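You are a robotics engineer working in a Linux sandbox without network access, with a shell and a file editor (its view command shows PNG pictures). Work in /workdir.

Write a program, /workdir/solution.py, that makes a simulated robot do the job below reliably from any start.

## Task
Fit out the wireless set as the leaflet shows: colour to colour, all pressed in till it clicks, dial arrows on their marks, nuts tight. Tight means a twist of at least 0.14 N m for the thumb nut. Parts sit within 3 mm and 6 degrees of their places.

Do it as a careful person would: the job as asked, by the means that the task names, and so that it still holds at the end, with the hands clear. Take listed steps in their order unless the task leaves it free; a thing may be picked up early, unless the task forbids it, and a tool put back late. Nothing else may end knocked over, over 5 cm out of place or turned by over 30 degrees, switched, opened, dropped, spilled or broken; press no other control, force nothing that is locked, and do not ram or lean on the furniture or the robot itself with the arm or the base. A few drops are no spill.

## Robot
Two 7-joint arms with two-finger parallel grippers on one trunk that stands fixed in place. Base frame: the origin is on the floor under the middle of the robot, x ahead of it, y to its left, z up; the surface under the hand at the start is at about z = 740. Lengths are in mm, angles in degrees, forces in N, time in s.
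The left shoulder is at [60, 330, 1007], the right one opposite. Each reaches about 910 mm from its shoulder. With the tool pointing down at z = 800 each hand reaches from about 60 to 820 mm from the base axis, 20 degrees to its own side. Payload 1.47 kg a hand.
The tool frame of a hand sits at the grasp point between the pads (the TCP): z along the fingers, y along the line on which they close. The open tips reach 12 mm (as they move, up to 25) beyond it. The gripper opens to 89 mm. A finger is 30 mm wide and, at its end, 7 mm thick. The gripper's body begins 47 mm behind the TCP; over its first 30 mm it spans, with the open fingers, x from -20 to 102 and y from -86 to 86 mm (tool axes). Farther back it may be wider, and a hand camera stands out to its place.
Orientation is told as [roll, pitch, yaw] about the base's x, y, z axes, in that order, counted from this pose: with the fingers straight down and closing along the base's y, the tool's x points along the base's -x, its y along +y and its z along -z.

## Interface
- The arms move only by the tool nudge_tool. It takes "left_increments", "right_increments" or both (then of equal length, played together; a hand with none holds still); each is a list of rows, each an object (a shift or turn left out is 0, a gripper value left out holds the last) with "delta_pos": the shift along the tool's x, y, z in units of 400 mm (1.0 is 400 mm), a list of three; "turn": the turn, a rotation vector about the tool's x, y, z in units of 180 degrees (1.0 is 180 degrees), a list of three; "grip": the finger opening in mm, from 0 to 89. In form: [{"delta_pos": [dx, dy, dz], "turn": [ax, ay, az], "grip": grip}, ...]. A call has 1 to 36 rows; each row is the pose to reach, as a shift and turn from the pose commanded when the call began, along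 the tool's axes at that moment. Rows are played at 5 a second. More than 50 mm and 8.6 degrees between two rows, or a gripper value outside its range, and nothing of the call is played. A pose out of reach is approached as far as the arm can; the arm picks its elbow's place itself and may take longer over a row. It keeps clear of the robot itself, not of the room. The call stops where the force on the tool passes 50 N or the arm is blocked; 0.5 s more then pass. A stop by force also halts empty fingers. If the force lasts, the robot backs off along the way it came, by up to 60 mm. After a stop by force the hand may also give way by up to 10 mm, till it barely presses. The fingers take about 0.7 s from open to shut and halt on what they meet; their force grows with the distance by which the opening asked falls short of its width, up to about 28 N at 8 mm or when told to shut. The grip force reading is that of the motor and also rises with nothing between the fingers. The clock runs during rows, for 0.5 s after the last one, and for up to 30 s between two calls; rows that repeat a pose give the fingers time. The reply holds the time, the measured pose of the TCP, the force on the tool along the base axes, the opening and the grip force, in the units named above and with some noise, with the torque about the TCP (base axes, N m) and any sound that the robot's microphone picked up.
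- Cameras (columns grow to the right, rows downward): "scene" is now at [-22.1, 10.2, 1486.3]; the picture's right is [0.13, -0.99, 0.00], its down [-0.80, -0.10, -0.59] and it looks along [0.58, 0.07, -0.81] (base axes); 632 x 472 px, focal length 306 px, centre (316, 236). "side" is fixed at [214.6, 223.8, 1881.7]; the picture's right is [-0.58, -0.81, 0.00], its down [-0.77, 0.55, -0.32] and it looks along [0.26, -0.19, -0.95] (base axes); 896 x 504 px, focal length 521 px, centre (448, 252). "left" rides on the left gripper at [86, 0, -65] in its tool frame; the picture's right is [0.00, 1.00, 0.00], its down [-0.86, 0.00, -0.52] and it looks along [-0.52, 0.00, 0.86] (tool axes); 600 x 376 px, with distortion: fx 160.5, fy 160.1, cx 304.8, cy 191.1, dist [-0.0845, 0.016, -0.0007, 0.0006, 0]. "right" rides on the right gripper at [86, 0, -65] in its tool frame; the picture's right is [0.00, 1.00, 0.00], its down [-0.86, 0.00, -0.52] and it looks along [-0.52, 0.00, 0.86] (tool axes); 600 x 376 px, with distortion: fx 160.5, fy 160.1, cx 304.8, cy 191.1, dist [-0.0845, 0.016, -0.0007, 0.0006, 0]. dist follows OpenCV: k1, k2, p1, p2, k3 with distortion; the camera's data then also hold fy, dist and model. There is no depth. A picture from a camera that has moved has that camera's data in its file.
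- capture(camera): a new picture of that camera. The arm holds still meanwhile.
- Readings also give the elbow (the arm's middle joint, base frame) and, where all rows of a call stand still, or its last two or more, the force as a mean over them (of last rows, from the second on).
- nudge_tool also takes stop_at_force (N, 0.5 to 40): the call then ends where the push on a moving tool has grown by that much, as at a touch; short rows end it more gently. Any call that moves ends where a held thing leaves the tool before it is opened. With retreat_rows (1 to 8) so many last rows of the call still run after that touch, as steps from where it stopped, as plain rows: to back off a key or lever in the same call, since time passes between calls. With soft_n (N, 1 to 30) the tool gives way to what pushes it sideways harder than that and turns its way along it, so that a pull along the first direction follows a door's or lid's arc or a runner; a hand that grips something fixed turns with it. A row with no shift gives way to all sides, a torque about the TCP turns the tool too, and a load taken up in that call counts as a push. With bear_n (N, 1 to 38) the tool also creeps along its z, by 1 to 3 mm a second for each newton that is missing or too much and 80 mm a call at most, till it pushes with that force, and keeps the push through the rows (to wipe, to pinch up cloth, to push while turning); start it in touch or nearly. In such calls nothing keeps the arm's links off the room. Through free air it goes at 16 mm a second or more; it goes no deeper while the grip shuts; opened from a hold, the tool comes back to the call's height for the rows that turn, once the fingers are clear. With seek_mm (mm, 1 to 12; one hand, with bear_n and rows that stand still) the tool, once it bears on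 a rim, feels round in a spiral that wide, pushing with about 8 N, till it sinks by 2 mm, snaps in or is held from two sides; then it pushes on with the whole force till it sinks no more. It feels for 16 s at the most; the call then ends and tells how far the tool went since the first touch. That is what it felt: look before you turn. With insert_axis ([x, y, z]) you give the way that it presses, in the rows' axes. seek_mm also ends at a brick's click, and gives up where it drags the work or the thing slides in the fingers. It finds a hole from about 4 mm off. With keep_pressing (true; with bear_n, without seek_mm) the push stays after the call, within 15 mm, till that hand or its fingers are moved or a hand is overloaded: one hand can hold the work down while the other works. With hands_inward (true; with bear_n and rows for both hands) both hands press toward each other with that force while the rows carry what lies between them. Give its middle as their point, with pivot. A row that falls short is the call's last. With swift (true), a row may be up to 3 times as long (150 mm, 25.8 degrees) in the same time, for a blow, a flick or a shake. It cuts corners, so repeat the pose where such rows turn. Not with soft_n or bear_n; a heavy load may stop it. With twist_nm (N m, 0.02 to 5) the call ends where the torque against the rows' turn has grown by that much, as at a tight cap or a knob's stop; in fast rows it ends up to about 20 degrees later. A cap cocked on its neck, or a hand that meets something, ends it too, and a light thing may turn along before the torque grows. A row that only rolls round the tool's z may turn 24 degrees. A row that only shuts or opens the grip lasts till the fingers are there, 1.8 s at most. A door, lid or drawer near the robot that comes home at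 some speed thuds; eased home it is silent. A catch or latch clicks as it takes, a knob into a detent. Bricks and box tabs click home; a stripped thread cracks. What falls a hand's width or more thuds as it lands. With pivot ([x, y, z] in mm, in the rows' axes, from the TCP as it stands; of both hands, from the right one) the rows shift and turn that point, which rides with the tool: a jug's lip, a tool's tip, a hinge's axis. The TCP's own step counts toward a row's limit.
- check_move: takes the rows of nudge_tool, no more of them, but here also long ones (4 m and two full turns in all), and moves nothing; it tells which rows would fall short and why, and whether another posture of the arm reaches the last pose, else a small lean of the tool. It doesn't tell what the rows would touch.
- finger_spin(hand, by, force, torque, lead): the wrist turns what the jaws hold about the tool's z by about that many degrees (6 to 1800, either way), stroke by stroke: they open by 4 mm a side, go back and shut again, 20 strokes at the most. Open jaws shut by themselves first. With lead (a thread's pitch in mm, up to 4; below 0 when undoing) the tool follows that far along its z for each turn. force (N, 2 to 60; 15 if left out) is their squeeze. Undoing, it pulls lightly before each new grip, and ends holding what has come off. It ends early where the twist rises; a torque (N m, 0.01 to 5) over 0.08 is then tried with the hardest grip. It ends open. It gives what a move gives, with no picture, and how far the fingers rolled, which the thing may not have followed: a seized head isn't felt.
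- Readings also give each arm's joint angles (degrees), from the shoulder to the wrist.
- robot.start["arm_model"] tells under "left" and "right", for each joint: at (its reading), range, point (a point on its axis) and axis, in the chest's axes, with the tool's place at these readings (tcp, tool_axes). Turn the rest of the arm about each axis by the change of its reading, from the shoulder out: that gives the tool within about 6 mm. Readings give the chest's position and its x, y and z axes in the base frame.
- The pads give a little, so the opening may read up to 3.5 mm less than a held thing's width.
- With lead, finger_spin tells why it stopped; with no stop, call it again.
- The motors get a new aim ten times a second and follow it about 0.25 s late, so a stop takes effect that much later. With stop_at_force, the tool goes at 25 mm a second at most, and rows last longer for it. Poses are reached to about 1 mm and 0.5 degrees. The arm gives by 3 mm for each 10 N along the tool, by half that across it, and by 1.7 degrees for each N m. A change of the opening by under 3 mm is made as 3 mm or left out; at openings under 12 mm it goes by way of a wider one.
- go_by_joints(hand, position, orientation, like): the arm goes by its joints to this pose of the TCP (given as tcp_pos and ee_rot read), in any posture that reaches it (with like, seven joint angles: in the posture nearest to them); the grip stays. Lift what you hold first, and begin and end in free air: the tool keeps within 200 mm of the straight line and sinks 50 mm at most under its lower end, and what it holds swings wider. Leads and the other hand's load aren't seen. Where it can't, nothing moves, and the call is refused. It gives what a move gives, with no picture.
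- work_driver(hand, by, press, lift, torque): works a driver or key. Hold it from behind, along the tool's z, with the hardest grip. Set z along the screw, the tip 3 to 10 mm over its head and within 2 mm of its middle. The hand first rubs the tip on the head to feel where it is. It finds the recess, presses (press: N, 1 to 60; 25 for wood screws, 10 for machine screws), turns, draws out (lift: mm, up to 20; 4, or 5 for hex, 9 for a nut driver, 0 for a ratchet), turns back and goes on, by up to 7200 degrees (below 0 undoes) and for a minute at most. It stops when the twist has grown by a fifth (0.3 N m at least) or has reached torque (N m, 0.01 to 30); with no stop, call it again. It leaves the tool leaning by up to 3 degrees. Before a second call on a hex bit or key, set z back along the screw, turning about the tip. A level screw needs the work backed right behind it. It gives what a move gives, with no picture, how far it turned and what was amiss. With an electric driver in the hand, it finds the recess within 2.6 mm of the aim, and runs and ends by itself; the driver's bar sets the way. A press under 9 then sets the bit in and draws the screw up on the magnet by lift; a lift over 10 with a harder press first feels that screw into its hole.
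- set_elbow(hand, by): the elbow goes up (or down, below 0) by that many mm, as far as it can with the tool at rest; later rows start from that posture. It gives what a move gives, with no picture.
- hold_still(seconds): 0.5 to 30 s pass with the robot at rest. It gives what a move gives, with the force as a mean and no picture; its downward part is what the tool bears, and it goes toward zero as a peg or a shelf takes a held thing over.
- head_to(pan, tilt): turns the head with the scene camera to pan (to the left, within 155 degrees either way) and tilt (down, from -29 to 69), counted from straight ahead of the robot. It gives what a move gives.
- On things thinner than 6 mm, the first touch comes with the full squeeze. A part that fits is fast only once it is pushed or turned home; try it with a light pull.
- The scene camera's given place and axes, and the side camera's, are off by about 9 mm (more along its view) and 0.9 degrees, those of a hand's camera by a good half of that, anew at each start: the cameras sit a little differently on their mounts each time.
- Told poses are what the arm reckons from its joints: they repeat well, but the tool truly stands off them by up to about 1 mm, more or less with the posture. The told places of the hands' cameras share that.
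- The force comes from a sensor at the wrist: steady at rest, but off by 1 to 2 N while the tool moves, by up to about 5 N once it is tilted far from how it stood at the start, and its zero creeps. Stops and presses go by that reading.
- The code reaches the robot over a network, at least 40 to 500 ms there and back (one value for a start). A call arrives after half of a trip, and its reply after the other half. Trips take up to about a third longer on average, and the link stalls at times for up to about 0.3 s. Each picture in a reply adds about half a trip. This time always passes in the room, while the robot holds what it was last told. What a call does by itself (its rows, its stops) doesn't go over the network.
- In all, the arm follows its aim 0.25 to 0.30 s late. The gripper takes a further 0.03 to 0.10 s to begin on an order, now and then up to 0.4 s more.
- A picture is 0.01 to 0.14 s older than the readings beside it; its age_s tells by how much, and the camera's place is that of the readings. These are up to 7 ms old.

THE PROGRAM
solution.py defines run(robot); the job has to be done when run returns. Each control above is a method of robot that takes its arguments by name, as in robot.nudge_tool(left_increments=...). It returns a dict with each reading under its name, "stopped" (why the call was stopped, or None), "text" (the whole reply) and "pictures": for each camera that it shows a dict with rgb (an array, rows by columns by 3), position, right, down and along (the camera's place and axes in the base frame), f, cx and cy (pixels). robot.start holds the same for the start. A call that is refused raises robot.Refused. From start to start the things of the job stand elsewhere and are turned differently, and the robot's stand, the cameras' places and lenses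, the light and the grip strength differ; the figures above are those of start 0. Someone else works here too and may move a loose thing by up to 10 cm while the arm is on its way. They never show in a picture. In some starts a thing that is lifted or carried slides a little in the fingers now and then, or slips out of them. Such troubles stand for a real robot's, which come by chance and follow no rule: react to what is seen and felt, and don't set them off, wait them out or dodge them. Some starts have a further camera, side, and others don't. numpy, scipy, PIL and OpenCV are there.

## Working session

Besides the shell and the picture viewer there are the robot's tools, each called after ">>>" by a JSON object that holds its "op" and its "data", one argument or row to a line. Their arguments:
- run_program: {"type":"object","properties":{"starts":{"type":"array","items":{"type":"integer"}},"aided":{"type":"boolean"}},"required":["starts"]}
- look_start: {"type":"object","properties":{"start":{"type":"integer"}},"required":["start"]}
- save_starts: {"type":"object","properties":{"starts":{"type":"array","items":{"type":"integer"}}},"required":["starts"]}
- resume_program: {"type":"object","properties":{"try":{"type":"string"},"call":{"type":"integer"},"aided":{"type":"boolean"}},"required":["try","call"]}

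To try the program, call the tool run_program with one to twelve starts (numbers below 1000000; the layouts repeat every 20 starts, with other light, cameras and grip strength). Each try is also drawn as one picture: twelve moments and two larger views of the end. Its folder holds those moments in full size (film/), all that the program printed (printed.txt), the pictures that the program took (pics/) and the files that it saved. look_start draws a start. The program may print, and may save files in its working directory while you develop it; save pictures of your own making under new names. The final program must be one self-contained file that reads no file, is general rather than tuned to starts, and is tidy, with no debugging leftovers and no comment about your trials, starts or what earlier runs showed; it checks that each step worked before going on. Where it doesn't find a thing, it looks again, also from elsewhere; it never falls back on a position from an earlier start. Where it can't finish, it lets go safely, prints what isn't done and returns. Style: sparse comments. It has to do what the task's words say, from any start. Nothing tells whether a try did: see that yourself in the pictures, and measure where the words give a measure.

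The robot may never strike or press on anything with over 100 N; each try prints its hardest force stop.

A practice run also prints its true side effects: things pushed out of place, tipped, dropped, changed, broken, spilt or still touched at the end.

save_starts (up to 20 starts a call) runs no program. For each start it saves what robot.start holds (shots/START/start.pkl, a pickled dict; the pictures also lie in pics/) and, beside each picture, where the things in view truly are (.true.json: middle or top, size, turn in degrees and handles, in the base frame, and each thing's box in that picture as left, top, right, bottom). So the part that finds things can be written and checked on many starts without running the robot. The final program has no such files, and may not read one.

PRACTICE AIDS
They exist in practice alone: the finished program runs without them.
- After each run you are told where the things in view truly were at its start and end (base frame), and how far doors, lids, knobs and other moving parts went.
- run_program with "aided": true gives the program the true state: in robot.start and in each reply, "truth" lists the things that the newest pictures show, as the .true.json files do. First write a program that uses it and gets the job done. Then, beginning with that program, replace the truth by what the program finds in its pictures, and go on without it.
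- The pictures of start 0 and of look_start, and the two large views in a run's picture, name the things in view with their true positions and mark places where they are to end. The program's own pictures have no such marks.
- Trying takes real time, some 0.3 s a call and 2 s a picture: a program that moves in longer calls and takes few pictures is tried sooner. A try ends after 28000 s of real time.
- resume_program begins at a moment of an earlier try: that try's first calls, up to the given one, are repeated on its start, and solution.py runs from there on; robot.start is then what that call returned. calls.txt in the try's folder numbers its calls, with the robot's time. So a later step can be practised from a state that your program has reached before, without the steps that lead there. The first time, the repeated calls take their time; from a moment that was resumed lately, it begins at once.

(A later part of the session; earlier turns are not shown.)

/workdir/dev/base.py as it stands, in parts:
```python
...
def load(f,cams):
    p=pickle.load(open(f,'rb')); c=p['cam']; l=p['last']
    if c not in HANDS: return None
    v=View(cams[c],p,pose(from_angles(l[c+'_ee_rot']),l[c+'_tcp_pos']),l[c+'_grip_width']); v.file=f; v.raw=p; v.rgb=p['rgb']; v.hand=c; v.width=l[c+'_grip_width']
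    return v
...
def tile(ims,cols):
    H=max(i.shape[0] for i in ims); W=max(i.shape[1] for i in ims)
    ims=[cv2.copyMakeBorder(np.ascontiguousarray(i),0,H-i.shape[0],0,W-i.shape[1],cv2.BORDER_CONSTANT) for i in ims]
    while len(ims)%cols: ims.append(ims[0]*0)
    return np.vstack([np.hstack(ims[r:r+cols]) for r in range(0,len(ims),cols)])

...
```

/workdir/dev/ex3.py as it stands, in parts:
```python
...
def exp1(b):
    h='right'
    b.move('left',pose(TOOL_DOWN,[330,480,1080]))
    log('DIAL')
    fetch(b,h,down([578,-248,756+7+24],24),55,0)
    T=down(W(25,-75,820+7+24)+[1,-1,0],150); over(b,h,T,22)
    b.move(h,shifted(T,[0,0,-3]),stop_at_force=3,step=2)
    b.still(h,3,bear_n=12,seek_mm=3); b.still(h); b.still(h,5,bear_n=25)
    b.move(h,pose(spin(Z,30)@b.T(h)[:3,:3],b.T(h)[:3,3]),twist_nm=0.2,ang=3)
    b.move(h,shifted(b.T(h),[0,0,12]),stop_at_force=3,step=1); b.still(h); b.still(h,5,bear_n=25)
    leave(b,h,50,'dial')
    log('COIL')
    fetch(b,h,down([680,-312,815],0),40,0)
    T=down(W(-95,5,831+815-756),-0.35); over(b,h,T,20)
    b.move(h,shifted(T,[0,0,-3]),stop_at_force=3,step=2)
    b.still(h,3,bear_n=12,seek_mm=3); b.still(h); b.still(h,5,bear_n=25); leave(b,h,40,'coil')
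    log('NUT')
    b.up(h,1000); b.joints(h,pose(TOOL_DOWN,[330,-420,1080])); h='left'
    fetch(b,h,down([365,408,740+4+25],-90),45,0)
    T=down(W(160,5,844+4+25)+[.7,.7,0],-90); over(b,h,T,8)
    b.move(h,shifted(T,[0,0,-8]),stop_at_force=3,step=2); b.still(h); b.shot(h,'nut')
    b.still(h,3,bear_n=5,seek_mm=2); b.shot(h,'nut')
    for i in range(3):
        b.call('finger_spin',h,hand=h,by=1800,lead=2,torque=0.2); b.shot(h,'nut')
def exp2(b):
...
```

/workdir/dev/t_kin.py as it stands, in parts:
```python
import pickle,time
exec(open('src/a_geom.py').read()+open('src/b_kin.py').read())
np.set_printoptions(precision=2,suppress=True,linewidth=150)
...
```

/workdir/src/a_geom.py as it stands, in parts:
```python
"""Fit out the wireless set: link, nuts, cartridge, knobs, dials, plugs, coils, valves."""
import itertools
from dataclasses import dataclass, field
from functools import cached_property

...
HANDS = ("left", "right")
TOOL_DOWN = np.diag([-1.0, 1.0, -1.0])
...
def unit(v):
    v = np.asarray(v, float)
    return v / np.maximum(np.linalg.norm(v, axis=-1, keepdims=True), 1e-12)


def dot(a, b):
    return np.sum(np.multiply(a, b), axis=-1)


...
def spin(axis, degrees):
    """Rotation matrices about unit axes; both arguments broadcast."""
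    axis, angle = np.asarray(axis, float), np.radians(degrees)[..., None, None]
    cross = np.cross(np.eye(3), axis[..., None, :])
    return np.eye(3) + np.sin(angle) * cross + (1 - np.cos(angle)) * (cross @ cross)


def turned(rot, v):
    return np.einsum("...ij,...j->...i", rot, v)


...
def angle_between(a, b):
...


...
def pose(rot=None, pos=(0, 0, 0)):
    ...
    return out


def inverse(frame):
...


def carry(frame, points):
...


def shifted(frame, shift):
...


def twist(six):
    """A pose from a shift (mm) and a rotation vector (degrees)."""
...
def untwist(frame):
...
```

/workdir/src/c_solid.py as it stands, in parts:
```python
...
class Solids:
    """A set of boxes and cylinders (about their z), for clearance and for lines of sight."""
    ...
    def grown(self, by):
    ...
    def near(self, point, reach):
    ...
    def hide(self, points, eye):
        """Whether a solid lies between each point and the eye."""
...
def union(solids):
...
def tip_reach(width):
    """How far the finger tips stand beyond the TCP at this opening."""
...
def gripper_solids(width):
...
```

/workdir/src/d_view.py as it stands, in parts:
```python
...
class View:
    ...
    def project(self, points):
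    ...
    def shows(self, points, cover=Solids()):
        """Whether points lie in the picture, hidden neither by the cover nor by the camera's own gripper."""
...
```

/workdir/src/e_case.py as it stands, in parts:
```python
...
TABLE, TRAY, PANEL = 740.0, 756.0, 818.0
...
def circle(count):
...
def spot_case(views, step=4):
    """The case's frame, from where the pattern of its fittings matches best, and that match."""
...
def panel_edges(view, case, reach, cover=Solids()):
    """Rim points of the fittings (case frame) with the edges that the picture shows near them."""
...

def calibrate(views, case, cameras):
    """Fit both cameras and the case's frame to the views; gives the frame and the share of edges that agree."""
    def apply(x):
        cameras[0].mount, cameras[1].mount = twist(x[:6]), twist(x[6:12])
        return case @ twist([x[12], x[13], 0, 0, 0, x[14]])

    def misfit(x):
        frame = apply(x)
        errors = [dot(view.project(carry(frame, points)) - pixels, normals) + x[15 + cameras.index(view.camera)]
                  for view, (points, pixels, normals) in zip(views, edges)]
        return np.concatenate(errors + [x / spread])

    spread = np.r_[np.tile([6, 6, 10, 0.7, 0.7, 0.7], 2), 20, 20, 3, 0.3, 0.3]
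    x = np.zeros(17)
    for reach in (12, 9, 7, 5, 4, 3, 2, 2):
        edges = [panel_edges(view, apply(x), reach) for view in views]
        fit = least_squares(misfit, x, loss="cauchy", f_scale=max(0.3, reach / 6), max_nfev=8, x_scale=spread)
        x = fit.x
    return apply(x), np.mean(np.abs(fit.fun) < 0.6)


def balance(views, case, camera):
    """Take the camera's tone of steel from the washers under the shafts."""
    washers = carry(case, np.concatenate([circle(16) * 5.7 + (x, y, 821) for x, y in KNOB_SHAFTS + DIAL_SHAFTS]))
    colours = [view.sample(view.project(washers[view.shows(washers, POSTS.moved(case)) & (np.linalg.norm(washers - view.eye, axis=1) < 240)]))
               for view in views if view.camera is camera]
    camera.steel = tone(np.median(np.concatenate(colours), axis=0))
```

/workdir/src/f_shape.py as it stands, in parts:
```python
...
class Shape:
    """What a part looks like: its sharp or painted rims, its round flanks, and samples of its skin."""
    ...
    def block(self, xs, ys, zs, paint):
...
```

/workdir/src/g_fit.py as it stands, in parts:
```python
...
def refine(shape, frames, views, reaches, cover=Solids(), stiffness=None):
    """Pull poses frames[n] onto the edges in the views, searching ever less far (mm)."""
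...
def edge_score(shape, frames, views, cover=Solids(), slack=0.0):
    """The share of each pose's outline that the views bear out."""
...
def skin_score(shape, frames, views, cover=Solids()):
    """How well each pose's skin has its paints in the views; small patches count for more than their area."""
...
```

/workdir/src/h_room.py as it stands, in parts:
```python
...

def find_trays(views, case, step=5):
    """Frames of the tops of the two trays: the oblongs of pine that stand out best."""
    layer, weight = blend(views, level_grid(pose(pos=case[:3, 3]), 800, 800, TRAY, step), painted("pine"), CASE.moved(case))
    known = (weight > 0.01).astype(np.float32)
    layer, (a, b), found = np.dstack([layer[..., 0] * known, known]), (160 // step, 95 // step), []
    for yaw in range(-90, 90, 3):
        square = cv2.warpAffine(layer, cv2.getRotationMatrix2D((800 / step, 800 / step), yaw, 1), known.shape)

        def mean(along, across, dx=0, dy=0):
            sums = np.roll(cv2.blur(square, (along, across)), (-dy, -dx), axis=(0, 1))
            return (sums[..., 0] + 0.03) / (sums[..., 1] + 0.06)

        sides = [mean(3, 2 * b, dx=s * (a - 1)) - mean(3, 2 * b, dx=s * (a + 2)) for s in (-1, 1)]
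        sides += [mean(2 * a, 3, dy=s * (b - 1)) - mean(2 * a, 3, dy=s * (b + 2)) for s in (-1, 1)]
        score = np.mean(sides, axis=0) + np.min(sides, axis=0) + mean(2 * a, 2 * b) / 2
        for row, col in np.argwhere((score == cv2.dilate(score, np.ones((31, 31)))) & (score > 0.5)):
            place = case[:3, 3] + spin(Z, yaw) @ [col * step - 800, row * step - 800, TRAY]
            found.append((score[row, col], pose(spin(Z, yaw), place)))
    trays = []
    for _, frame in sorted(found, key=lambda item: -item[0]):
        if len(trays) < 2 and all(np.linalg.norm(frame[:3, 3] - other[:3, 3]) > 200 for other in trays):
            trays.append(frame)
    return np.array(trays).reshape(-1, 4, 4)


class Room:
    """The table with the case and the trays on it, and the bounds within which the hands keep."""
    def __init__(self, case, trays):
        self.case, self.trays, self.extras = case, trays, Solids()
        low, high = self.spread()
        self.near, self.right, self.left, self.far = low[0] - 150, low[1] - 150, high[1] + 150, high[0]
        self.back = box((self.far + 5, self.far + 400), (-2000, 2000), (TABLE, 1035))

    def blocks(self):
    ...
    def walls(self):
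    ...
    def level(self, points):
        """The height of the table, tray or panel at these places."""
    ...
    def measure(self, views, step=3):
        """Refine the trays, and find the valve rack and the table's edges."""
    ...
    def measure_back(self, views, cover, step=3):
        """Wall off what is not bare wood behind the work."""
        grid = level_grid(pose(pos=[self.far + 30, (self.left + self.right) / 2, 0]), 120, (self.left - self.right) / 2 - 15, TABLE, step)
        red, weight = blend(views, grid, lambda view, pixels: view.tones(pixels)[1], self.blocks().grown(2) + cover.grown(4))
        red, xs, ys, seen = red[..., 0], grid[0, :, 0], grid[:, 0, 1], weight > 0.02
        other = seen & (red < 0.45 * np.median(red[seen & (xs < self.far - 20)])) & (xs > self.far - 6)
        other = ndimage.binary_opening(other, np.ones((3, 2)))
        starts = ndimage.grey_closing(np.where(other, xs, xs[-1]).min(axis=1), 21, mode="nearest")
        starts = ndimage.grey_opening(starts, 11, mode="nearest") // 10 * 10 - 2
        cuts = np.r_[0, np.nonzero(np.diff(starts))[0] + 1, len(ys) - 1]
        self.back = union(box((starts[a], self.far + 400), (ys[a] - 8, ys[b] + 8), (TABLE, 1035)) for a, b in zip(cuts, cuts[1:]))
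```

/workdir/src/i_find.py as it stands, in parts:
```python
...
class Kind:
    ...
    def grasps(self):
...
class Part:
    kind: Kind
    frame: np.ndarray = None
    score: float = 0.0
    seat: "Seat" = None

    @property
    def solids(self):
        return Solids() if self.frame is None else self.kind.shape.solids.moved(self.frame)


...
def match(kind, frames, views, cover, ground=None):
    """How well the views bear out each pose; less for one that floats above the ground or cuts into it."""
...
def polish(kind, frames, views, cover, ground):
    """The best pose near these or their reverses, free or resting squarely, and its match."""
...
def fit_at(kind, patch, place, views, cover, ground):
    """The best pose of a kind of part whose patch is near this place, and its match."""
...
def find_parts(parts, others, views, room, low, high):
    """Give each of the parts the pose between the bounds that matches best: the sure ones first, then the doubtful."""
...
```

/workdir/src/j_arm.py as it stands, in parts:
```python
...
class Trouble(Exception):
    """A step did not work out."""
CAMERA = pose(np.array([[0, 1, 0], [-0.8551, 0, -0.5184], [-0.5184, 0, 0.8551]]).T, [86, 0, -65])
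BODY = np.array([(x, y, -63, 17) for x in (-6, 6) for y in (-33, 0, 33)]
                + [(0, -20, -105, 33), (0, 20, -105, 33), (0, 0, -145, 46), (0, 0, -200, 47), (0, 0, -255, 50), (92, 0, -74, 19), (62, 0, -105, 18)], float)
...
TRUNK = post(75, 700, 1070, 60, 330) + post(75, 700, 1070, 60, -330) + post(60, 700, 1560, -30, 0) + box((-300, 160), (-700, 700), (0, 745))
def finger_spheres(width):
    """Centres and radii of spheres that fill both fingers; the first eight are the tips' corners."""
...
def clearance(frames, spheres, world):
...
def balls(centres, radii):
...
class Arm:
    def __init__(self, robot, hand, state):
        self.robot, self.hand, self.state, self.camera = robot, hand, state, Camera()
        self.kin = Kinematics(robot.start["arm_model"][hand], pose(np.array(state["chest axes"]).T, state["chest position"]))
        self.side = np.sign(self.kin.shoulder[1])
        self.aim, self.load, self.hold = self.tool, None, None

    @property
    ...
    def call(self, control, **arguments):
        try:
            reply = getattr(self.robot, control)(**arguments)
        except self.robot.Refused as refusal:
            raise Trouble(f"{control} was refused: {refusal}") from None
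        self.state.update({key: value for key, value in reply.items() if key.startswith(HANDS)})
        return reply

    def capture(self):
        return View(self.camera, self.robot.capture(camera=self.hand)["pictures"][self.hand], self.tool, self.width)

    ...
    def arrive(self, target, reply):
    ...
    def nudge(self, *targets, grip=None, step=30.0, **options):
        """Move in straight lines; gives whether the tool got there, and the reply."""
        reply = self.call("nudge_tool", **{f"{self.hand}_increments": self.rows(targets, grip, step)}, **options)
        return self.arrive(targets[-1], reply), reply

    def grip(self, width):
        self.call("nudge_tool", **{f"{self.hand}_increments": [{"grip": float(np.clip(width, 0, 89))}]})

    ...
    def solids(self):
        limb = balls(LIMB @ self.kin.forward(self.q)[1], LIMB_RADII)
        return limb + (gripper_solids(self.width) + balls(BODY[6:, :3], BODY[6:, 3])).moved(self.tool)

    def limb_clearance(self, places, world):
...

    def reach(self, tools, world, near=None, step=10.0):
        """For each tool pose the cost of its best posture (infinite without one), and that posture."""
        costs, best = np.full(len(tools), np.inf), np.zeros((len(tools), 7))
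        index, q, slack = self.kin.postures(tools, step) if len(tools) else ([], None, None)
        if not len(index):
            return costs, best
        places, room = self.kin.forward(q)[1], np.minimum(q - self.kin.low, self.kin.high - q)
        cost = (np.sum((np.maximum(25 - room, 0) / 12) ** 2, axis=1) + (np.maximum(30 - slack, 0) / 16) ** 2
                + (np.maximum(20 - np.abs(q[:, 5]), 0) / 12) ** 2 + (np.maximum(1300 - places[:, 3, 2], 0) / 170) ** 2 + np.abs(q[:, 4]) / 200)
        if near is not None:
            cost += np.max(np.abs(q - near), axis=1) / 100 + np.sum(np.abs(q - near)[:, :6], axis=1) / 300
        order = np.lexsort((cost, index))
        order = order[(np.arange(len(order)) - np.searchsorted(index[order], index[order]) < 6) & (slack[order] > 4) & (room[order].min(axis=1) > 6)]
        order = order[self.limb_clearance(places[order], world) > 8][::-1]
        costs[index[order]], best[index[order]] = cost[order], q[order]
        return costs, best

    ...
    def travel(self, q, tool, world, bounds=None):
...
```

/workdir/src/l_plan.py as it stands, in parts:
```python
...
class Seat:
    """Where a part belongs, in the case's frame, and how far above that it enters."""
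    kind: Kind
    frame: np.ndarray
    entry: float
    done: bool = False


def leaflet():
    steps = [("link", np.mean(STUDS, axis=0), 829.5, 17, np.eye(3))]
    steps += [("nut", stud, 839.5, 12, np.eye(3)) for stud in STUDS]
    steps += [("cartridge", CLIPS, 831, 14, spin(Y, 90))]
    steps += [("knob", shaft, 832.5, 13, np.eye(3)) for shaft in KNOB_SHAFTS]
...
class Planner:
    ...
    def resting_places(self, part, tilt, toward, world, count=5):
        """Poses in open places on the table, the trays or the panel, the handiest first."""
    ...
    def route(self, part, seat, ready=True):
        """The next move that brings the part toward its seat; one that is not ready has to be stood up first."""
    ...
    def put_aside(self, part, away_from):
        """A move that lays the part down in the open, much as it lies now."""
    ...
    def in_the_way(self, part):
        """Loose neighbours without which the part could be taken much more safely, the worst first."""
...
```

```bash
cd /workdir; python - <<'E'
import re
def sub(f,a,b):
    s=open(f).read(); assert s.count(a)==1,(f,a,s.count(a)); open(f,'w').write(s.replace(a,b))
sub('src/h_room.py','''def find_trays(''','''def leaning_wall(x, right, left):
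    """What bounds a card stand whose foot begins at x."""
    return box((0, 400), (right, left), (0, 268)).moved(pose(spin(Y, 9), [x, 0, TABLE]))


def find_trays(''')
sub('src/h_room.py','box((self.far + 5, self.far + 400), (-2000, 2000), (TABLE, 1035))','leaning_wall(self.far - 5, -2000, 2000)')
sub('src/h_room.py','''starts = ndimage.grey_opening(starts, 11, mode="nearest") // 10 * 10 - 2
''','''starts = ndimage.grey_opening(starts, 11, mode="nearest") // 6 * 6
''')
sub('src/h_room.py','box((starts[a], self.far + 400), (ys[a] - 8, ys[b] + 8), (TABLE, 1035))','leaning_wall(starts[a], ys[a] - 5, ys[b] + 5)')
s=open('src/e_case.py').read()
a=s.index('def calibrate('); b=s.index('def balance(')
s=s[:a]+'''def calibrate(views, case, cameras=(), reaches=(12, 9, 7, 5, 4, 3, 2, 2), cover=Solids()):
    """Fit the case's frame, and these cameras, to the views; gives the frame and which of the edges agree."""
    def apply(x):
        for camera, six in zip(cameras, x[4:].reshape(-1, 6)):
            camera.mount = twist(six)
        return case @ twist([x[0], x[1], 0, 0, 0, x[2]])

    def misfit(x):
        frame = apply(x)
        errors = [dot(view.project(carry(frame, points)) - pixels, normals) + x[3] for view, (points, pixels, normals) in zip(views, edges)]
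        return np.concatenate(errors + [x / spread])

    spread = np.r_[np.multiply((1, 1, 0.1), reaches[0] ** 2 / 7), 0.3, np.tile([6, 6, 10, 0.7, 0.7, 0.7], len(cameras))]
    x = np.zeros(len(spread))
    for reach in reaches:
        edges = [panel_edges(view, apply(x), reach, cover) for view in views]
        fit = least_squares(misfit, x, loss="cauchy", f_scale=max(0.3, reach / 6), max_nfev=8, x_scale=spread)
        x = fit.x
    return apply(x), np.abs(fit.fun[:-len(x)]) < 0.6


'''+s[b:]
open('src/e_case.py','w').write(s)

sub('src/j_arm.py','''        self.aim, self.load, self.hold = self.tool, None, None
''','''        self.aim, self.load, self.hold, self.clicks = self.tool, None, None, 0
''')
sub('src/j_arm.py','''        self.state.update({key: value for key, value in reply.items() if key.startswith(HANDS)})
''','''        self.state.update({key: value for key, value in reply.items() if key.startswith(HANDS)})
        self.clicks += any(line.startswith("heard") and ("snap" in line or "click" in line) for line in reply["text"].splitlines())
        if self.load:
            self.load.frame = self.tool @ self.hold
''')
sub('src/j_arm.py','''        return limb + (gripper_solids(self.width) + balls(BODY[6:, :3], BODY[6:, 3])).moved(self.tool)
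''','''        hand = (gripper_solids(self.width) + balls(BODY[6:, :3], BODY[6:, 3])).moved(self.tool)
        return limb + hand + (self.load.solids if self.load else Solids())
''')
sub('src/j_arm.py','''    def reach(self, tools, world, near=None, step=10.0):''','''    def reach(self, tools, world, near=None, step=10.0, cling=1.0):''')
sub('src/j_arm.py','''cost += np.max(np.abs(q - near), axis=1) / 100 + np.sum(np.abs(q - near)[:, :6], axis=1) / 300''','''cost += cling * (np.max(np.abs(q - near), axis=1) / 100 + np.sum(np.abs(q - near)[:, :6], axis=1) / 300)''')
sub('src/j_arm.py','''    def grip(self, width):
''','''    def bear(self, force, seek):
        """Feel downward for a hole and push into it."""
        down = (-self.aim[2, :3]).tolist()
        reply = self.call("nudge_tool", **{f"{self.hand}_increments": self.rows([self.aim], least=3)}, bear_n=force, seek_mm=seek, insert_axis=down)
        self.aim = self.tool
        return reply

    def grip(self, width):
''')
E
cat > src/m_look.py <<'E'
# ---------------------------------------------------------------- looking

PARKED = (330, 440, 1130)
VALVE_KEY = Shape(2).block((12.7, 13.1), (-1.5, 1.5), (-35, -21), "white").block((13, 19.5), (-1.5, 1.5), (-38.5, -35.5), "white")


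def eye_pose(eye, yaw, down):
    """The tool pose that brings its camera to this place, looking along the yaw and so many degrees down."""
    rot = spin(Z, yaw) @ spin(Y, np.subtract(down, 58.8)) @ TOOL_DOWN
    return pose(rot, eye - turned(rot, CAMERA[:3, 3]))


def stiff(shift, turn, rot=np.eye(3)):
    """A stiffness for refine, from how far a pose may be off along and about the axes of rot."""
    axes = np.kron(np.eye(2), rot)
    return axes @ np.diag(4 / np.square(np.r_[np.broadcast_to(shift, 3), np.broadcast_to(turn, 3)])) @ axes.T


def best_spin(kind, frame, views, cover, span=180):
    """The frame spun about its axis to where the arrow or key shows, and how plainly it shows."""
    shape, cover = (VALVE_KEY, cover + kind.shape.solids.grown(-1).moved(frame)) if kind.sort == "valve" else (kind.shape, cover)
    frames = frame @ pose(spin(Z, np.arange(-span, span, 1.5)))
    scores = np.sqrt(edge_score(shape, frames, views, cover) * skin_score(shape, frames, views, cover))
    return frames[scores.argmax()], scores.max()


class Lookout:
    """Keeps track of where things are, and moves the arms among them."""

    def __init__(self, robot):
        state = dict(robot.start)
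        self.arms = [Arm(robot, hand, state) for hand in HANDS]
        self.parts = [Part(seat.kind) for seat in leaflet()]
        self.room, self.planner, self.ghosts, self.sweeps = None, None, [], 0

    def other(self, arm):
        return self.arms[arm is self.arms[0]]

    def world(self, arm, *without):
        things = self.planner.world(*without) if self.planner else box((200, 1500), (-1500, 1500), (0, 1010))
        return things + self.other(arm).solids()

    def cover(self, *without):
        return self.planner.world(*without).grown(-0.7)

    def go(self, arm, tool, then=None):
        """Travel to the tool pose, in a posture that also suits the pose that is to follow."""
        world = self.world(arm)
        large = world[world.halves.max(axis=1) > 50]
        first, (q,) = arm.reach((tool if then is None else then)[None], large, arm.q, 4.0)
        second, (q,) = arm.reach(tool[None], large, q, 2.0, 6.0)
        if np.isinf(first + second):
            raise Trouble("out of reach")
        arm.travel(q, tool, world, self.room.inside if arm.load else None)

    def park(self, arm):
        place = np.multiply(PARKED, (1, arm.side, 1))
        if np.linalg.norm(arm.tool[:3, 3] - place) > 20:
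            tools = pose(spin(Z, np.arange(0, 360, 30)) @ TOOL_DOWN, place)
            self.go(arm, tools[arm.reach(tools, Solids(), arm.q, cling=3.0)[0].argmin()])

    def use(self, arm):
        """Have the other arm keep out of this one's way."""
        if not self.other(arm).load:
            self.park(self.other(arm))

    def together(self, tools):
        """Both hands move in straight lines, and each takes a picture."""
        count = max(len(arm.rows([tool], step=45)) for arm, tool in zip(self.arms, tools))
        rows = [arm.rows([tool], 89, 45, count) for arm, tool in zip(self.arms, tools)]
        reply = self.arms[0].call("nudge_tool", **{f"{hand}_increments": own + own[-1:] * 2 for hand, own in zip(HANDS, rows)})
        for arm, tool in zip(self.arms, tools):
            arm.arrive(tool, reply)
        return [arm.capture() for arm in self.arms]

    def overview(self):
        """Views from high above, and the case's frame as they show it."""
        views = []
        for x, apart, yaw, down in ((314, 330, 0, 59), (560, 340, 180, 79), (480, 250, 180, 85), (640, 420, 180, 70)):
            for arm in self.arms:
                self.go(arm, eye_pose([x, 70 + arm.side * apart, 1160], yaw, down))
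                views.append(arm.capture())
            if len(views) >= 4:
                case, likeness = spot_case(views)
                if likeness > 0.2:
                    return views, case
        raise Trouble("the set was not found")

    def view_panel(self, case):
        views = []
        for arm in self.arms:
            self.use(arm)
            for yaw, down in ((-100, 60), (-140, 85), (180, 50), (130, 85), (90, 75)):
                eye = case[:3, 3] + (-20, 80 * arm.side, PANEL) - 195 * spin(Z, arm.side * yaw) @ spin(Y, down) @ X
                tool = eye_pose(np.minimum(eye, (self.room.far - 45, 1e4, 1e4)), arm.side * yaw, down)
                with suppress(Trouble):
                    self.go(arm, shifted(tool, max(0, 40 - clearance(tool, arm.spheres(), self.planner.world())) * Z))
                    views.append(arm.capture())
        return views

    def survey(self):
        """Find the set, tune the cameras on its panel, and find the parts."""
        views, case = self.overview()
        self.room = Room(case, find_trays(views, case))
        self.room.extras = box((0, 1500), (-1500, 1500), (0, 865))
        self.planner = Planner(self.room, self.arms, self.parts)
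        close = self.view_panel(case)
        self.room.case, agreeing = calibrate(close, case, [arm.camera for arm in self.arms])
        if agreeing.mean() < 0.5:
            raise Trouble("the panel was not recognised")
        for arm in self.arms:
            balance(close, self.room.case, arm.camera)
        self.room.trays = find_trays(views, self.room.case)
        low = self.sweep()
        self.room.measure(views + low)
        self.room.measure_back(views + low, Solids())
        self.find(self.parts, low)
        self.room.measure_back(views + low, union(part.solids for part in self.parts))

    def sweep(self):
        """Low views all over the table, from other places each time."""
        (_, right, _), (far, left, _) = self.room.spread()
        ahead, aside, down = ((0, 0, 74), (-40, 70, 88), (20, -60, 58))[self.sweeps % 3]
        self.sweeps += 1
        height = 1000 if any(part.seat and part.kind.sort in ("coil", "valve") for part in self.parts) else 972
        xs, ys = far + ahead - np.array([50, 150, 250, 350]), np.linspace(left + 30, right - 30, 6) + aside
        stops = [[eye_pose([x, ys[lane + k], height + down - 74], 180, down) for k in (0, 3)] for lane in range(3) for x in xs[::(-1) ** lane]]
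        for arm, tool in zip(self.arms, stops[0]):
            self.go(arm, tool)
        return [view for tools in stops for view in self.together(tools)]

    def find(self, parts, views, near=None):
        """Look for these parts in the views, all over the table or about a place."""
        room = self.room
        low, high = np.array([room.near, room.right, 0]), np.array([room.far + 70, room.left, PANEL + 1 if self.sweeps > 1 else TRAY + 1])
        if near is not None:
            low, high = np.maximum(low, near - 170), np.r_[np.minimum(high, near + 170)[:2], PANEL + 1]
        for part in parts:
            part.frame = None
        find_parts(parts, [part for part in self.parts if part not in parts] + self.ghosts, views, room, low, high)

    def look(self, place, size, count, arms=None, without=(), wanted=(), downs=(35, 52, 70), distances=(90, 125, 170)):
        """Pictures of a place from several sides, the first ones from about the wanted directions."""
        yaw, down, distance, aside, lower = np.array(list(itertools.product(range(0, 360, 30), downs, distances, (-35, 0, 35), (0, 15)))).T
        rays = spin(Z, yaw) @ spin(Y, down) @ X
        eyes = place - rays * (distance + size)[:, None]
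        tools, spheres = eye_pose(eyes, yaw + aside, down + lower), np.r_[finger_spheres(89)[np.r_[0:8, 34:46]], BODY]
        points = place + np.r_[circle(5) * 0.6, [0.4 * Z]] * size
        hidden = self.cover(*without).near(place, 200).hide(*np.broadcast_arrays(points, eyes[:, None])).mean(axis=1)
        cost = distance / 40 + np.abs(aside) / 50 + 8 * hidden
        tips = carry(tools, spheres[:8, :3])
        cost[(clearance(tools, spheres, self.planner.world()) < 15) | np.any(tips[..., 2] < self.room.level(tips) + 40, axis=1)] = np.inf
        views, wanted = [], list(wanted)
        for _ in range(count + 4):
            extra = angle_between(-rays, wanted[len(views)]) / 12 if len(views) < len(wanted) else 0
            best = np.argsort(cost + extra)[:150]
            costs = np.array([arm.reach(tools[best], self.room.walls(), arm.q)[0] + (cost + extra)[best] + 2 * (bool(views) and arm.camera is not views[-1].camera)
                              + 99 * (clearance(tools[best], spheres, self.other(arm).solids() if self.other(arm).load else Solids()) < 20) for arm in arms or self.arms])
            if len(views) == count or costs.min() > 99:
                break
            arm, pick = (arms or self.arms)[costs.min(axis=1).argmin()], best[costs.min(axis=0).argmin()]
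            cost[pick] = np.inf
            with suppress(Trouble):
                self.use(arm)
                if arm.width < 85:
                    arm.grip(89)
                self.go(arm, tools[pick])
                views.append(arm.capture())
                cost += 9 * np.maximum(1 - angle_between(rays, rays[pick]) / 85, 0) ** 2
        return views

    def size_up(self, part, views):
        """Fit the part afresh near where it was taken to be; gives whether it is there."""
        kind, place = part.kind, part.frame[:3, 3]
        cover, ground = self.cover(part).near(place, 200), self.planner.world(part).near(place, 90)
        fits = [polish(kind, part.frame[None], views, cover, ground)]
        if kind.round and (kind.sort != "valve" or fits[0][1] < kind.sure):
            patch = kind.patches[0]
            fits.append(fit_at(kind, patch, carry(fits[0][0], patch.anchors).mean(axis=0), views, cover, ground))
        frame, part.score = max(fits, key=lambda fit: fit[1])
        if part.score > 0.75 * kind.sure:
            part.frame = frame
        return part.score > 0.75 * kind.sure

    def inspect(self, part):
        """Make sure of the part's pose from close by; gives whether its arrow or key, if it has one, is known too."""
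        kind, place, axis = part.kind, part.frame[:3, 3], part.frame[:3, 2]
        size = np.linalg.norm(kind.shape.hull, axis=1).max()
        ends = [axis + 0.6 * Z, 0.6 * Z - axis] if kind.name == "knob" and abs(axis[2]) < 0.6 else []
        views = self.look(place, size, 3, without=[part], wanted=ends)
        if not (views and self.size_up(part, views)):
            self.ghosts.append(Part(kind, part.frame))
            part.frame = None
            self.seek_near(part, place)
            raise Trouble(f"the {kind.name} was not where it had been seen")
        if kind.sort not in ("valve", "dial"):
            return True
        if part.frame[2, 2] < (0.97 if kind.sort == "valve" else 0.3):
            return False
        for _ in range(3):
            frame, plainness = best_spin(kind, part.frame, views, self.cover(part).near(place, 200))
            if plainness > 0.3:
                part.frame = frame
                return True
            views += self.look(place, size, 1, without=[part], wanted=[0.7 * Z - unit(sum(unit(view.eye - place) for view in views) * (1, 1, 0))])
        return False

    def seek_near(self, part, place):
        place = place * (1, 1, 0) + (self.room.level(place) + 15) * Z
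        views = self.look(place, 70, 4, downs=(55, 75), distances=(130, 160))
        self.ghosts, ghosts = [], self.ghosts
        self.find([part], views, place)
        self.ghosts = ghosts

    def locate(self, kind):
        """The loose part of this kind that was seen best; sweeps the table for it if need be."""
        for _ in range(3):
            loose = [part for part in self.parts if not part.seat]
            seen = [part for part in loose if part.kind is kind and part.frame is not None]
            if seen:
                return max(seen, key=lambda part: part.score - part.troubles)
            self.find([part for part in loose if part.frame is None], self.sweep())
            self.ghosts = []
        raise Trouble(f"no {kind.name} was found")


E
cat > src/n_job.py <<'E'
# ---------------------------------------------------------------- handling

def widest(tool, width, world, most=20):
    """The opening, up to so much over this width, that leaves the most room on both sides of each finger."""
    openings = np.minimum(width + np.arange(4, most + 1, 1.0), 89)
    fingers = np.array([finger_spheres(opening) for opening in openings])
    tops = world.frames[:, 2, 3] + dot(np.abs(world.frames[:, 2, :3]), world.halves)
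    gaps = clearance(tool, fingers, world[tops > carry(tool, fingers[0, :8, :3])[:, 2].min()])
    return openings[np.minimum(gaps, (openings - width) / 2).argmax()]


def way_out(tool, width, world, length=45.0):
    """The freest straight way out of this pose for the fingers, as a shift."""
    angles = np.arange(-90, 91, 10)
    ways = spin(Y, angles) @ -Z @ tool[:3, :3].T
    frames = shifted(tool, ways[:, None] * (length * np.linspace(0.15, 1, 9) ** 2)[:, None])
    gaps = np.minimum(clearance(frames, finger_spheres(width), world), clearance(frames, BODY, world))
    return length * ways[np.argmax(np.minimum(gaps, 4).min(axis=1) + np.minimum(gaps, 20).mean(axis=1) / 5 + ways[:, 2] - np.abs(angles) / 150)]


class Fitter(Lookout):
    def close_on(self, part, grip):
        """Bring the open fingers about the part and shut them."""
        arm, kind, giver = grip.arm, part.kind, self.other(grip.arm)
        tool = part.frame @ grip.frame
        world = self.planner.world(part).near(tool[:3, 3], 350) + (gripper_solids(giver.width).moved(giver.tool) if giver.load else Solids())
        opening = widest(tool, grip.width, world)
        away = way_out(tool, opening, world + part.solids)
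        self.go(arm, shifted(tool, away), tool)
        views, cover = [arm.capture()], world.grown(-0.7).near(tool[:3, 3], 200)
        slack = stiff(1.5, 1.0) if giver.load else stiff((3, 3, 0.3), 0.5)
        frame = refine(kind.shape, part.frame[None], views, (3, 2, 1.5), cover, slack)
        if not giver.load and match(kind, frame, views, cover)[0] < 0.5 * min(part.score, kind.sure):
            raise Trouble(f"the {kind.name} has moved")
        tool = shifted(tool, frame[0, :3, 3] - part.frame[:3, 3])
        arm.nudge(shifted(tool, away), shifted(tool, away / 2), grip=opening, step=12)
        arm.nudge(tool, stop_at_force=7, step=4)
        short = np.linalg.norm(arm.tool[:3, 3] - tool[:3, 3])
        if short < 3:
            arm.grip(0)
        if short >= 3 or not -4.5 < arm.width - grip.width < 3:
            arm.grip(opening)
            arm.nudge(shifted(tool, away), step=10)
            raise Trouble(f"the {kind.name} was not caught")
        arm.load, arm.hold, arm.grasp = part, inverse(grip.frame), grip

    def check_load(self, arm):
        if arm.load and arm.width < arm.grasp.width - 7:
            part, arm.load = arm.load, None
            part.frame, part.fell_at = None, part.frame[:3, 3]
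            raise Trouble(f"the {part.kind.name} slipped out")

    def pick_up(self, part, grip):
        arm = grip.arm
        self.use(arm)
        self.close_on(part, grip)
        arm.nudge(shifted(arm.aim, 12 * Z), step=4)
        arm.nudge(shifted(arm.aim, 45 * Z), step=20)
        self.check_load(arm)

    def study_hold(self, arm, helped=False):
        """See how the part sits in the fingers, with the other hand's camera too if helped or in doubt; gives the own view."""
        self.check_load(arm)
        part, views = arm.load, [arm.capture()]
        for helped in (helped, True):
            if helped:
                views += self.look(part.frame[:3, 3], 20, 2, [self.other(arm)], wanted=[-arm.tool[:3, 0] + 0.3 * Z], downs=(5, 25, 45), distances=(100, 140))
            cover = gripper_solids(arm.width).grown(0.5).moved(arm.tool)
            starts = arm.tool @ np.array([twist([x, 0, z, 0, tilt, 0]) for x, z, tilt in SLIDES]) @ arm.hold
            frames = refine(part.kind.shape, starts, views, (4, 3, 2, 1.5, 1), cover, stiff((2, 0.5, 2), (0.5, 4, 0.5), arm.tool[:3, :3]))
            scores = match(part.kind, frames, views, cover) * np.r_[1.08, np.ones(len(frames) - 1)]
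            frame, moved = frames[scores.argmax()], np.abs(untwist(inverse(part.frame) @ frames[scores.argmax()]))
            if helped or (scores.max() > 0.7 * part.kind.sure and moved[:3].max() < 3 and moved[3:].max() < 6):
                break
        if scores.max() > 0.5 * part.kind.sure:
            part.frame, arm.hold = frame, inverse(arm.tool) @ frame
        if helped:
            self.park(self.other(arm))
        return views[0]

    def let_go(self, arm):
        part, arm.load, giver = arm.load, None, self.other(arm)
        world = self.planner.world(part).near(arm.tool[:3, 3], 350) + (gripper_solids(giver.width).moved(giver.tool) if giver.load else Solids())
        opening = widest(arm.tool, arm.grasp.width, world, 14)
        arm.grip(opening)
        away = way_out(arm.tool, opening, world + part.solids, 50)
        arm.nudge(shifted(arm.aim, away / 5), shifted(arm.aim, away), step=8)

    def hand_over(self, giver, grip):
        part, taker, world = giver.load, grip.arm, self.planner.world()
        self.study_hold(giver)
        middle = np.array([self.room.near + 130, np.clip(self.room.case[1, 3], 0, 60), 0])
        frames = pose(Rotation.random(1500, 0).as_matrix(), middle + self.planner.dice.uniform((-50, -60, 930), (50, 60, 1050), (1500, 3)))
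        tools = [frames @ inverse(giver.hold), frames @ grip.frame]
        facing = sum(arm.side * tool[:, 1, 2] + np.maximum(tool[:, 2, 2], 0) for arm, tool in zip((giver, taker), tools))
        facing[np.minimum(*(clearance(tool, BODY, world + TRUNK) for tool in tools)) < 45] = np.inf
        best = np.argsort(facing)[:250]
        (first, q), (second, _) = (arm.reach(tool[best], world, arm.q, cling=0.5) for arm, tool in zip((giver, taker), tools))
        pick = np.argmin(first + second + frames[best, 2, 3] / 100)
        if np.isinf(first[pick] + second[pick]):
            raise Trouble("the hands can't meet")
        self.go(giver, tools[0][best[pick]])
        self.study_hold(giver)
        self.close_on(part, grip)
        self.let_go(giver)
        self.check_load(taker)
        self.park(giver)

    def hover(self, arm, targets, height):
        """Carry the part to so high above the handiest of these poses; gives that pose."""
        tools, world = targets @ inverse(arm.hold), self.planner.world()
        gaps = np.minimum(clearance(tools, finger_spheres(arm.width + 4), world), clearance(tools, BODY, world) / 2)
        cost = arm.reach(tools, self.room.walls(), arm.q)[0] + np.maximum(5 - gaps, 0) ** 2 / 3 + (angle_between(tools[:, :3, 2], -Z) / 60) ** 2
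        if np.isinf(cost.min()) or gaps[cost.argmin()] < -1:
            raise Trouble("there is no room for the hand")
        self.use(arm)
        tool = tools[cost.argmin()]
        self.go(arm, shifted(tool, (height + 25) * Z), tool)
        arm.nudge(shifted(tool, height * Z), step=10)
        return targets[cost.argmin()]

    def lay_down(self, arm, targets):
        part, target = arm.load, self.hover(arm, targets, 15)
        self.study_hold(arm)
        tool = target @ inverse(arm.hold)
        arm.nudge(shifted(tool, 15 * Z), shifted(tool, 4 * Z), step=8)
        arm.nudge(shifted(tool, -6 * Z), stop_at_force=3, step=1.2)
        self.let_go(arm)
        part.frame = target

    def follow_case(self, view):
        """The case's frame as this view shows it."""
        cover = union(part.solids for part in self.parts).grown(1).moved(inverse(self.room.case))
        case, agreeing = calibrate([view], self.room.case, (), (5, 3, 2), cover)
        return case if agreeing.sum() > 25 and agreeing.mean() > 0.5 else self.room.case

    def insert(self, arm, seat, target):
        """Feel the held part into its seat and push; gives whether it clicked."""
        part, kind = arm.load, seat.kind
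        spins = pose(spin(Z, [0])) if kind.sort in ("dial", "valve") else kind.grasps.copies
        target, clicks = self.hover(arm, target @ spins, seat.entry + 12), arm.clicks
        for trial in range(3):
            view = self.study_hold(arm, trial > 0)
            home = self.follow_case(view) @ inverse(self.room.case) @ target
            tool = home @ inverse(arm.hold)
            arm.nudge(shifted(tool, (seat.entry + 12) * Z), shifted(tool, (seat.entry + 3) * Z), step=6)
            arm.bear(seat.force, 3 + trial)
            self.check_load(arm)
            if arm.clicks > clicks or part.frame[2, 3] < home[2, 3] + seat.entry - 4:
                return arm.clicks > clicks
            arm.nudge(shifted(tool, (seat.entry + 12) * Z), step=6)
        raise Trouble(f"the {kind.name} did not go in")

    def stand_over(self, place, width, part):
        """Bring the handier hand, pointing down at this opening, above the place; gives the arm and its pose with the tips there."""
        tools, world = pose(spin(Z, np.arange(0, 360, 15)) @ TOOL_DOWN, place + tip_reach(width) * Z), self.planner.world(part)
        gaps = np.minimum(clearance(tools, finger_spheres(width), world), clearance(tools, BODY, world) / 2)
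        costs = np.array([arm.reach(tools, self.room.walls(), arm.q, cling=2.0)[0] for arm in self.arms]) + np.maximum(6 - gaps, 0) ** 2 / 3
        arm, tool = self.arms[costs.min(axis=1).argmin()], tools[costs.min(axis=0).argmin()]
        self.use(arm)
        arm.grip(width)
        self.go(arm, shifted(tool, 35 * Z), tool)
        return arm, tool

    def press_home(self, part):
        """Press on the part's top with shut fingers; gives whether it clicked."""
        top = carry(part.frame, part.kind.shape.hull)[:, 2].max()
        arm, tool = self.stand_over(np.r_[part.frame[:2, 3], top], 0, part)
        clicks = arm.clicks
        arm.nudge(shifted(tool, 8 * Z), step=10)
        arm.nudge(shifted(tool, -24 * Z), stop_at_force=38, step=1.2)
        arm.nudge(shifted(tool, 35 * Z), step=10)
        return arm.clicks > clicks

    def tighten(self, part):
        """Spin the nut down its stud; gives whether it came tight."""
        arm, tool = self.stand_over(part.frame[:3, 3] - 3.5 * Z, 32, part)
        arm.nudge(tool, stop_at_force=8, step=5)
        for _ in range(4):
            reply = arm.call("finger_spin", hand=arm.hand, by=1800, torque=0.2, lead=0.8)
            arm.aim = arm.tool
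            if reply["stopped"]:
                break
        sunk = tool[2, 3] - arm.tool[2, 3]
        arm.nudge(shifted(arm.aim, 45 * Z), step=12)
        return "torque" in (reply["stopped"] or "") and sunk > 2

    def sits(self, part, seat, count=2):
        """Whether close pictures show the part in its seat."""
        kind, home = part.kind, self.room.case @ seat.frame
        views = self.look(home[:3, 3], np.linalg.norm(kind.shape.hull, axis=1).max(), count, without=[part], downs=(35, 52))
        cover = (self.room.blocks() + union(other.solids for other in self.parts if other is not part)).grown(-0.7)
        frames = refine(kind.shape, shifted(home, np.outer((0, 4, 8), Z)), views, (4, 3, 2, 1.5), cover, stiff((1, 1, 4), 3))
        scores = match(kind, frames, views, cover)
        part.frame, part.score = frames[scores.argmax()], scores.max()
        return part.score > 0.6 * kind.sure and np.linalg.norm(part.frame[:3, 3] - home[:3, 3]) < 2.5

    def bring(self, part, move):
        arm = move.grips[-1].arm
        self.pick_up(part, move.grips[0])
        if len(move.grips) > 1:
            self.hand_over(move.grips[0].arm, move.grips[1])
        if not move.seat:
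            return self.lay_down(arm, move.target @ (part.kind.grasps.copies if abs(move.target[2, 2]) > 0.99 else pose()[None]))
        seat = move.seat
        seat.fast = self.insert(arm, seat, move.target) or part.kind.name == "link"
        self.let_go(arm)
        part.seat = seat
        if not seat.fast:
            seat.fast = self.tighten(part) if part.kind.name == "nut" else self.press_home(part)
        seat.done = self.sits(part, seat)

    def advance(self, seat):
        """One more move toward filling the seat."""
        part = self.locate(seat.kind)
        part.troubles += 1
        move = self.planner.route(part, seat, self.inspect(part))
        for neighbour in self.planner.in_the_way(part) if move.cost > 14 else ():
            if np.isfinite(self.planner.put_aside(neighbour, part.frame[:3, 3]).cost):
                self.inspect(neighbour)
                part, move = neighbour, self.planner.put_aside(neighbour, part.frame[:3, 3])
                break
        if np.isinf(move.cost):
            raise Trouble(f"the {part.kind.name} can't be taken")
        self.bring(part, move)
        part.troubles = 0

    def recover(self):
        """Put down whatever is held, and look for whatever fell."""
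        for arm in self.arms:
            with suppress(Trouble):
                self.check_load(arm)
            if arm.load and self.other(arm).load:
                self.let_go(arm)
            elif arm.load:
                part, world = arm.load, self.planner.world()
                rests = [rest @ part.kind.grasps.copies for tilt in part.kind.rests if tilt != 46
                         for rest in self.planner.resting_places(part, tilt, part.frame[:3, 3], world, 2)]
                self.lay_down(arm, np.concatenate(rests))
        for part in self.parts:
            if part.fell_at is not None:
                place, part.fell_at = part.fell_at, None
                self.seek_near(part, place)

    def fit_out(self, seats):
        self.survey()
        for seat in seats:
            for _ in range(6):
                if any(part.seat is seat for part in self.parts):
                    break
                try:
                    self.advance(seat)
                except Trouble:
                    with suppress(Trouble):
                        self.recover()
        for arm in self.arms:
            self.park(arm)


SLIDES = [(0, 0, 0), (4, 0, 0), (-4, 0, 0), (0, 4, 0), (0, -4, 0), (0, 0, 12), (0, 0, -12)]


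def run(robot):
    seats = leaflet()
    try:
        Fitter(robot).fit_out(seats)
    except Trouble as trouble:
        print("Gave up:", trouble)
    for seat in seats:
        if not (seat.done and seat.fast):
            print("Not done:", seat.kind.name)
E
python - <<'E'
def sub(f,a,b):
    s=open(f).read(); assert s.count(a)==1,(f,a,s.count(a)); open(f,'w').write(s.replace(a,b))
sub('src/a_geom.py','import itertools\n','import itertools\nfrom contextlib import suppress\n')
sub('src/i_find.py','''    seat: "Seat" = None
''','''    seat: "Seat" = None
    troubles: int = 0
    fell_at: np.ndarray = None
''')
sub('src/l_plan.py','''    done: bool = False
''','''    done: bool = False
    fast: bool = False

    @property
    def force(self):
        return 10 if self.kind.name in ("link", "nut") else 30
''')
sub('src/j_arm.py','self.aim, self.load, self.hold, self.clicks = self.tool, None, None, 0','self.aim, self.load, self.hold, self.grasp, self.clicks = self.tool, None, None, None, 0')
E
```

```text
(no output)
```

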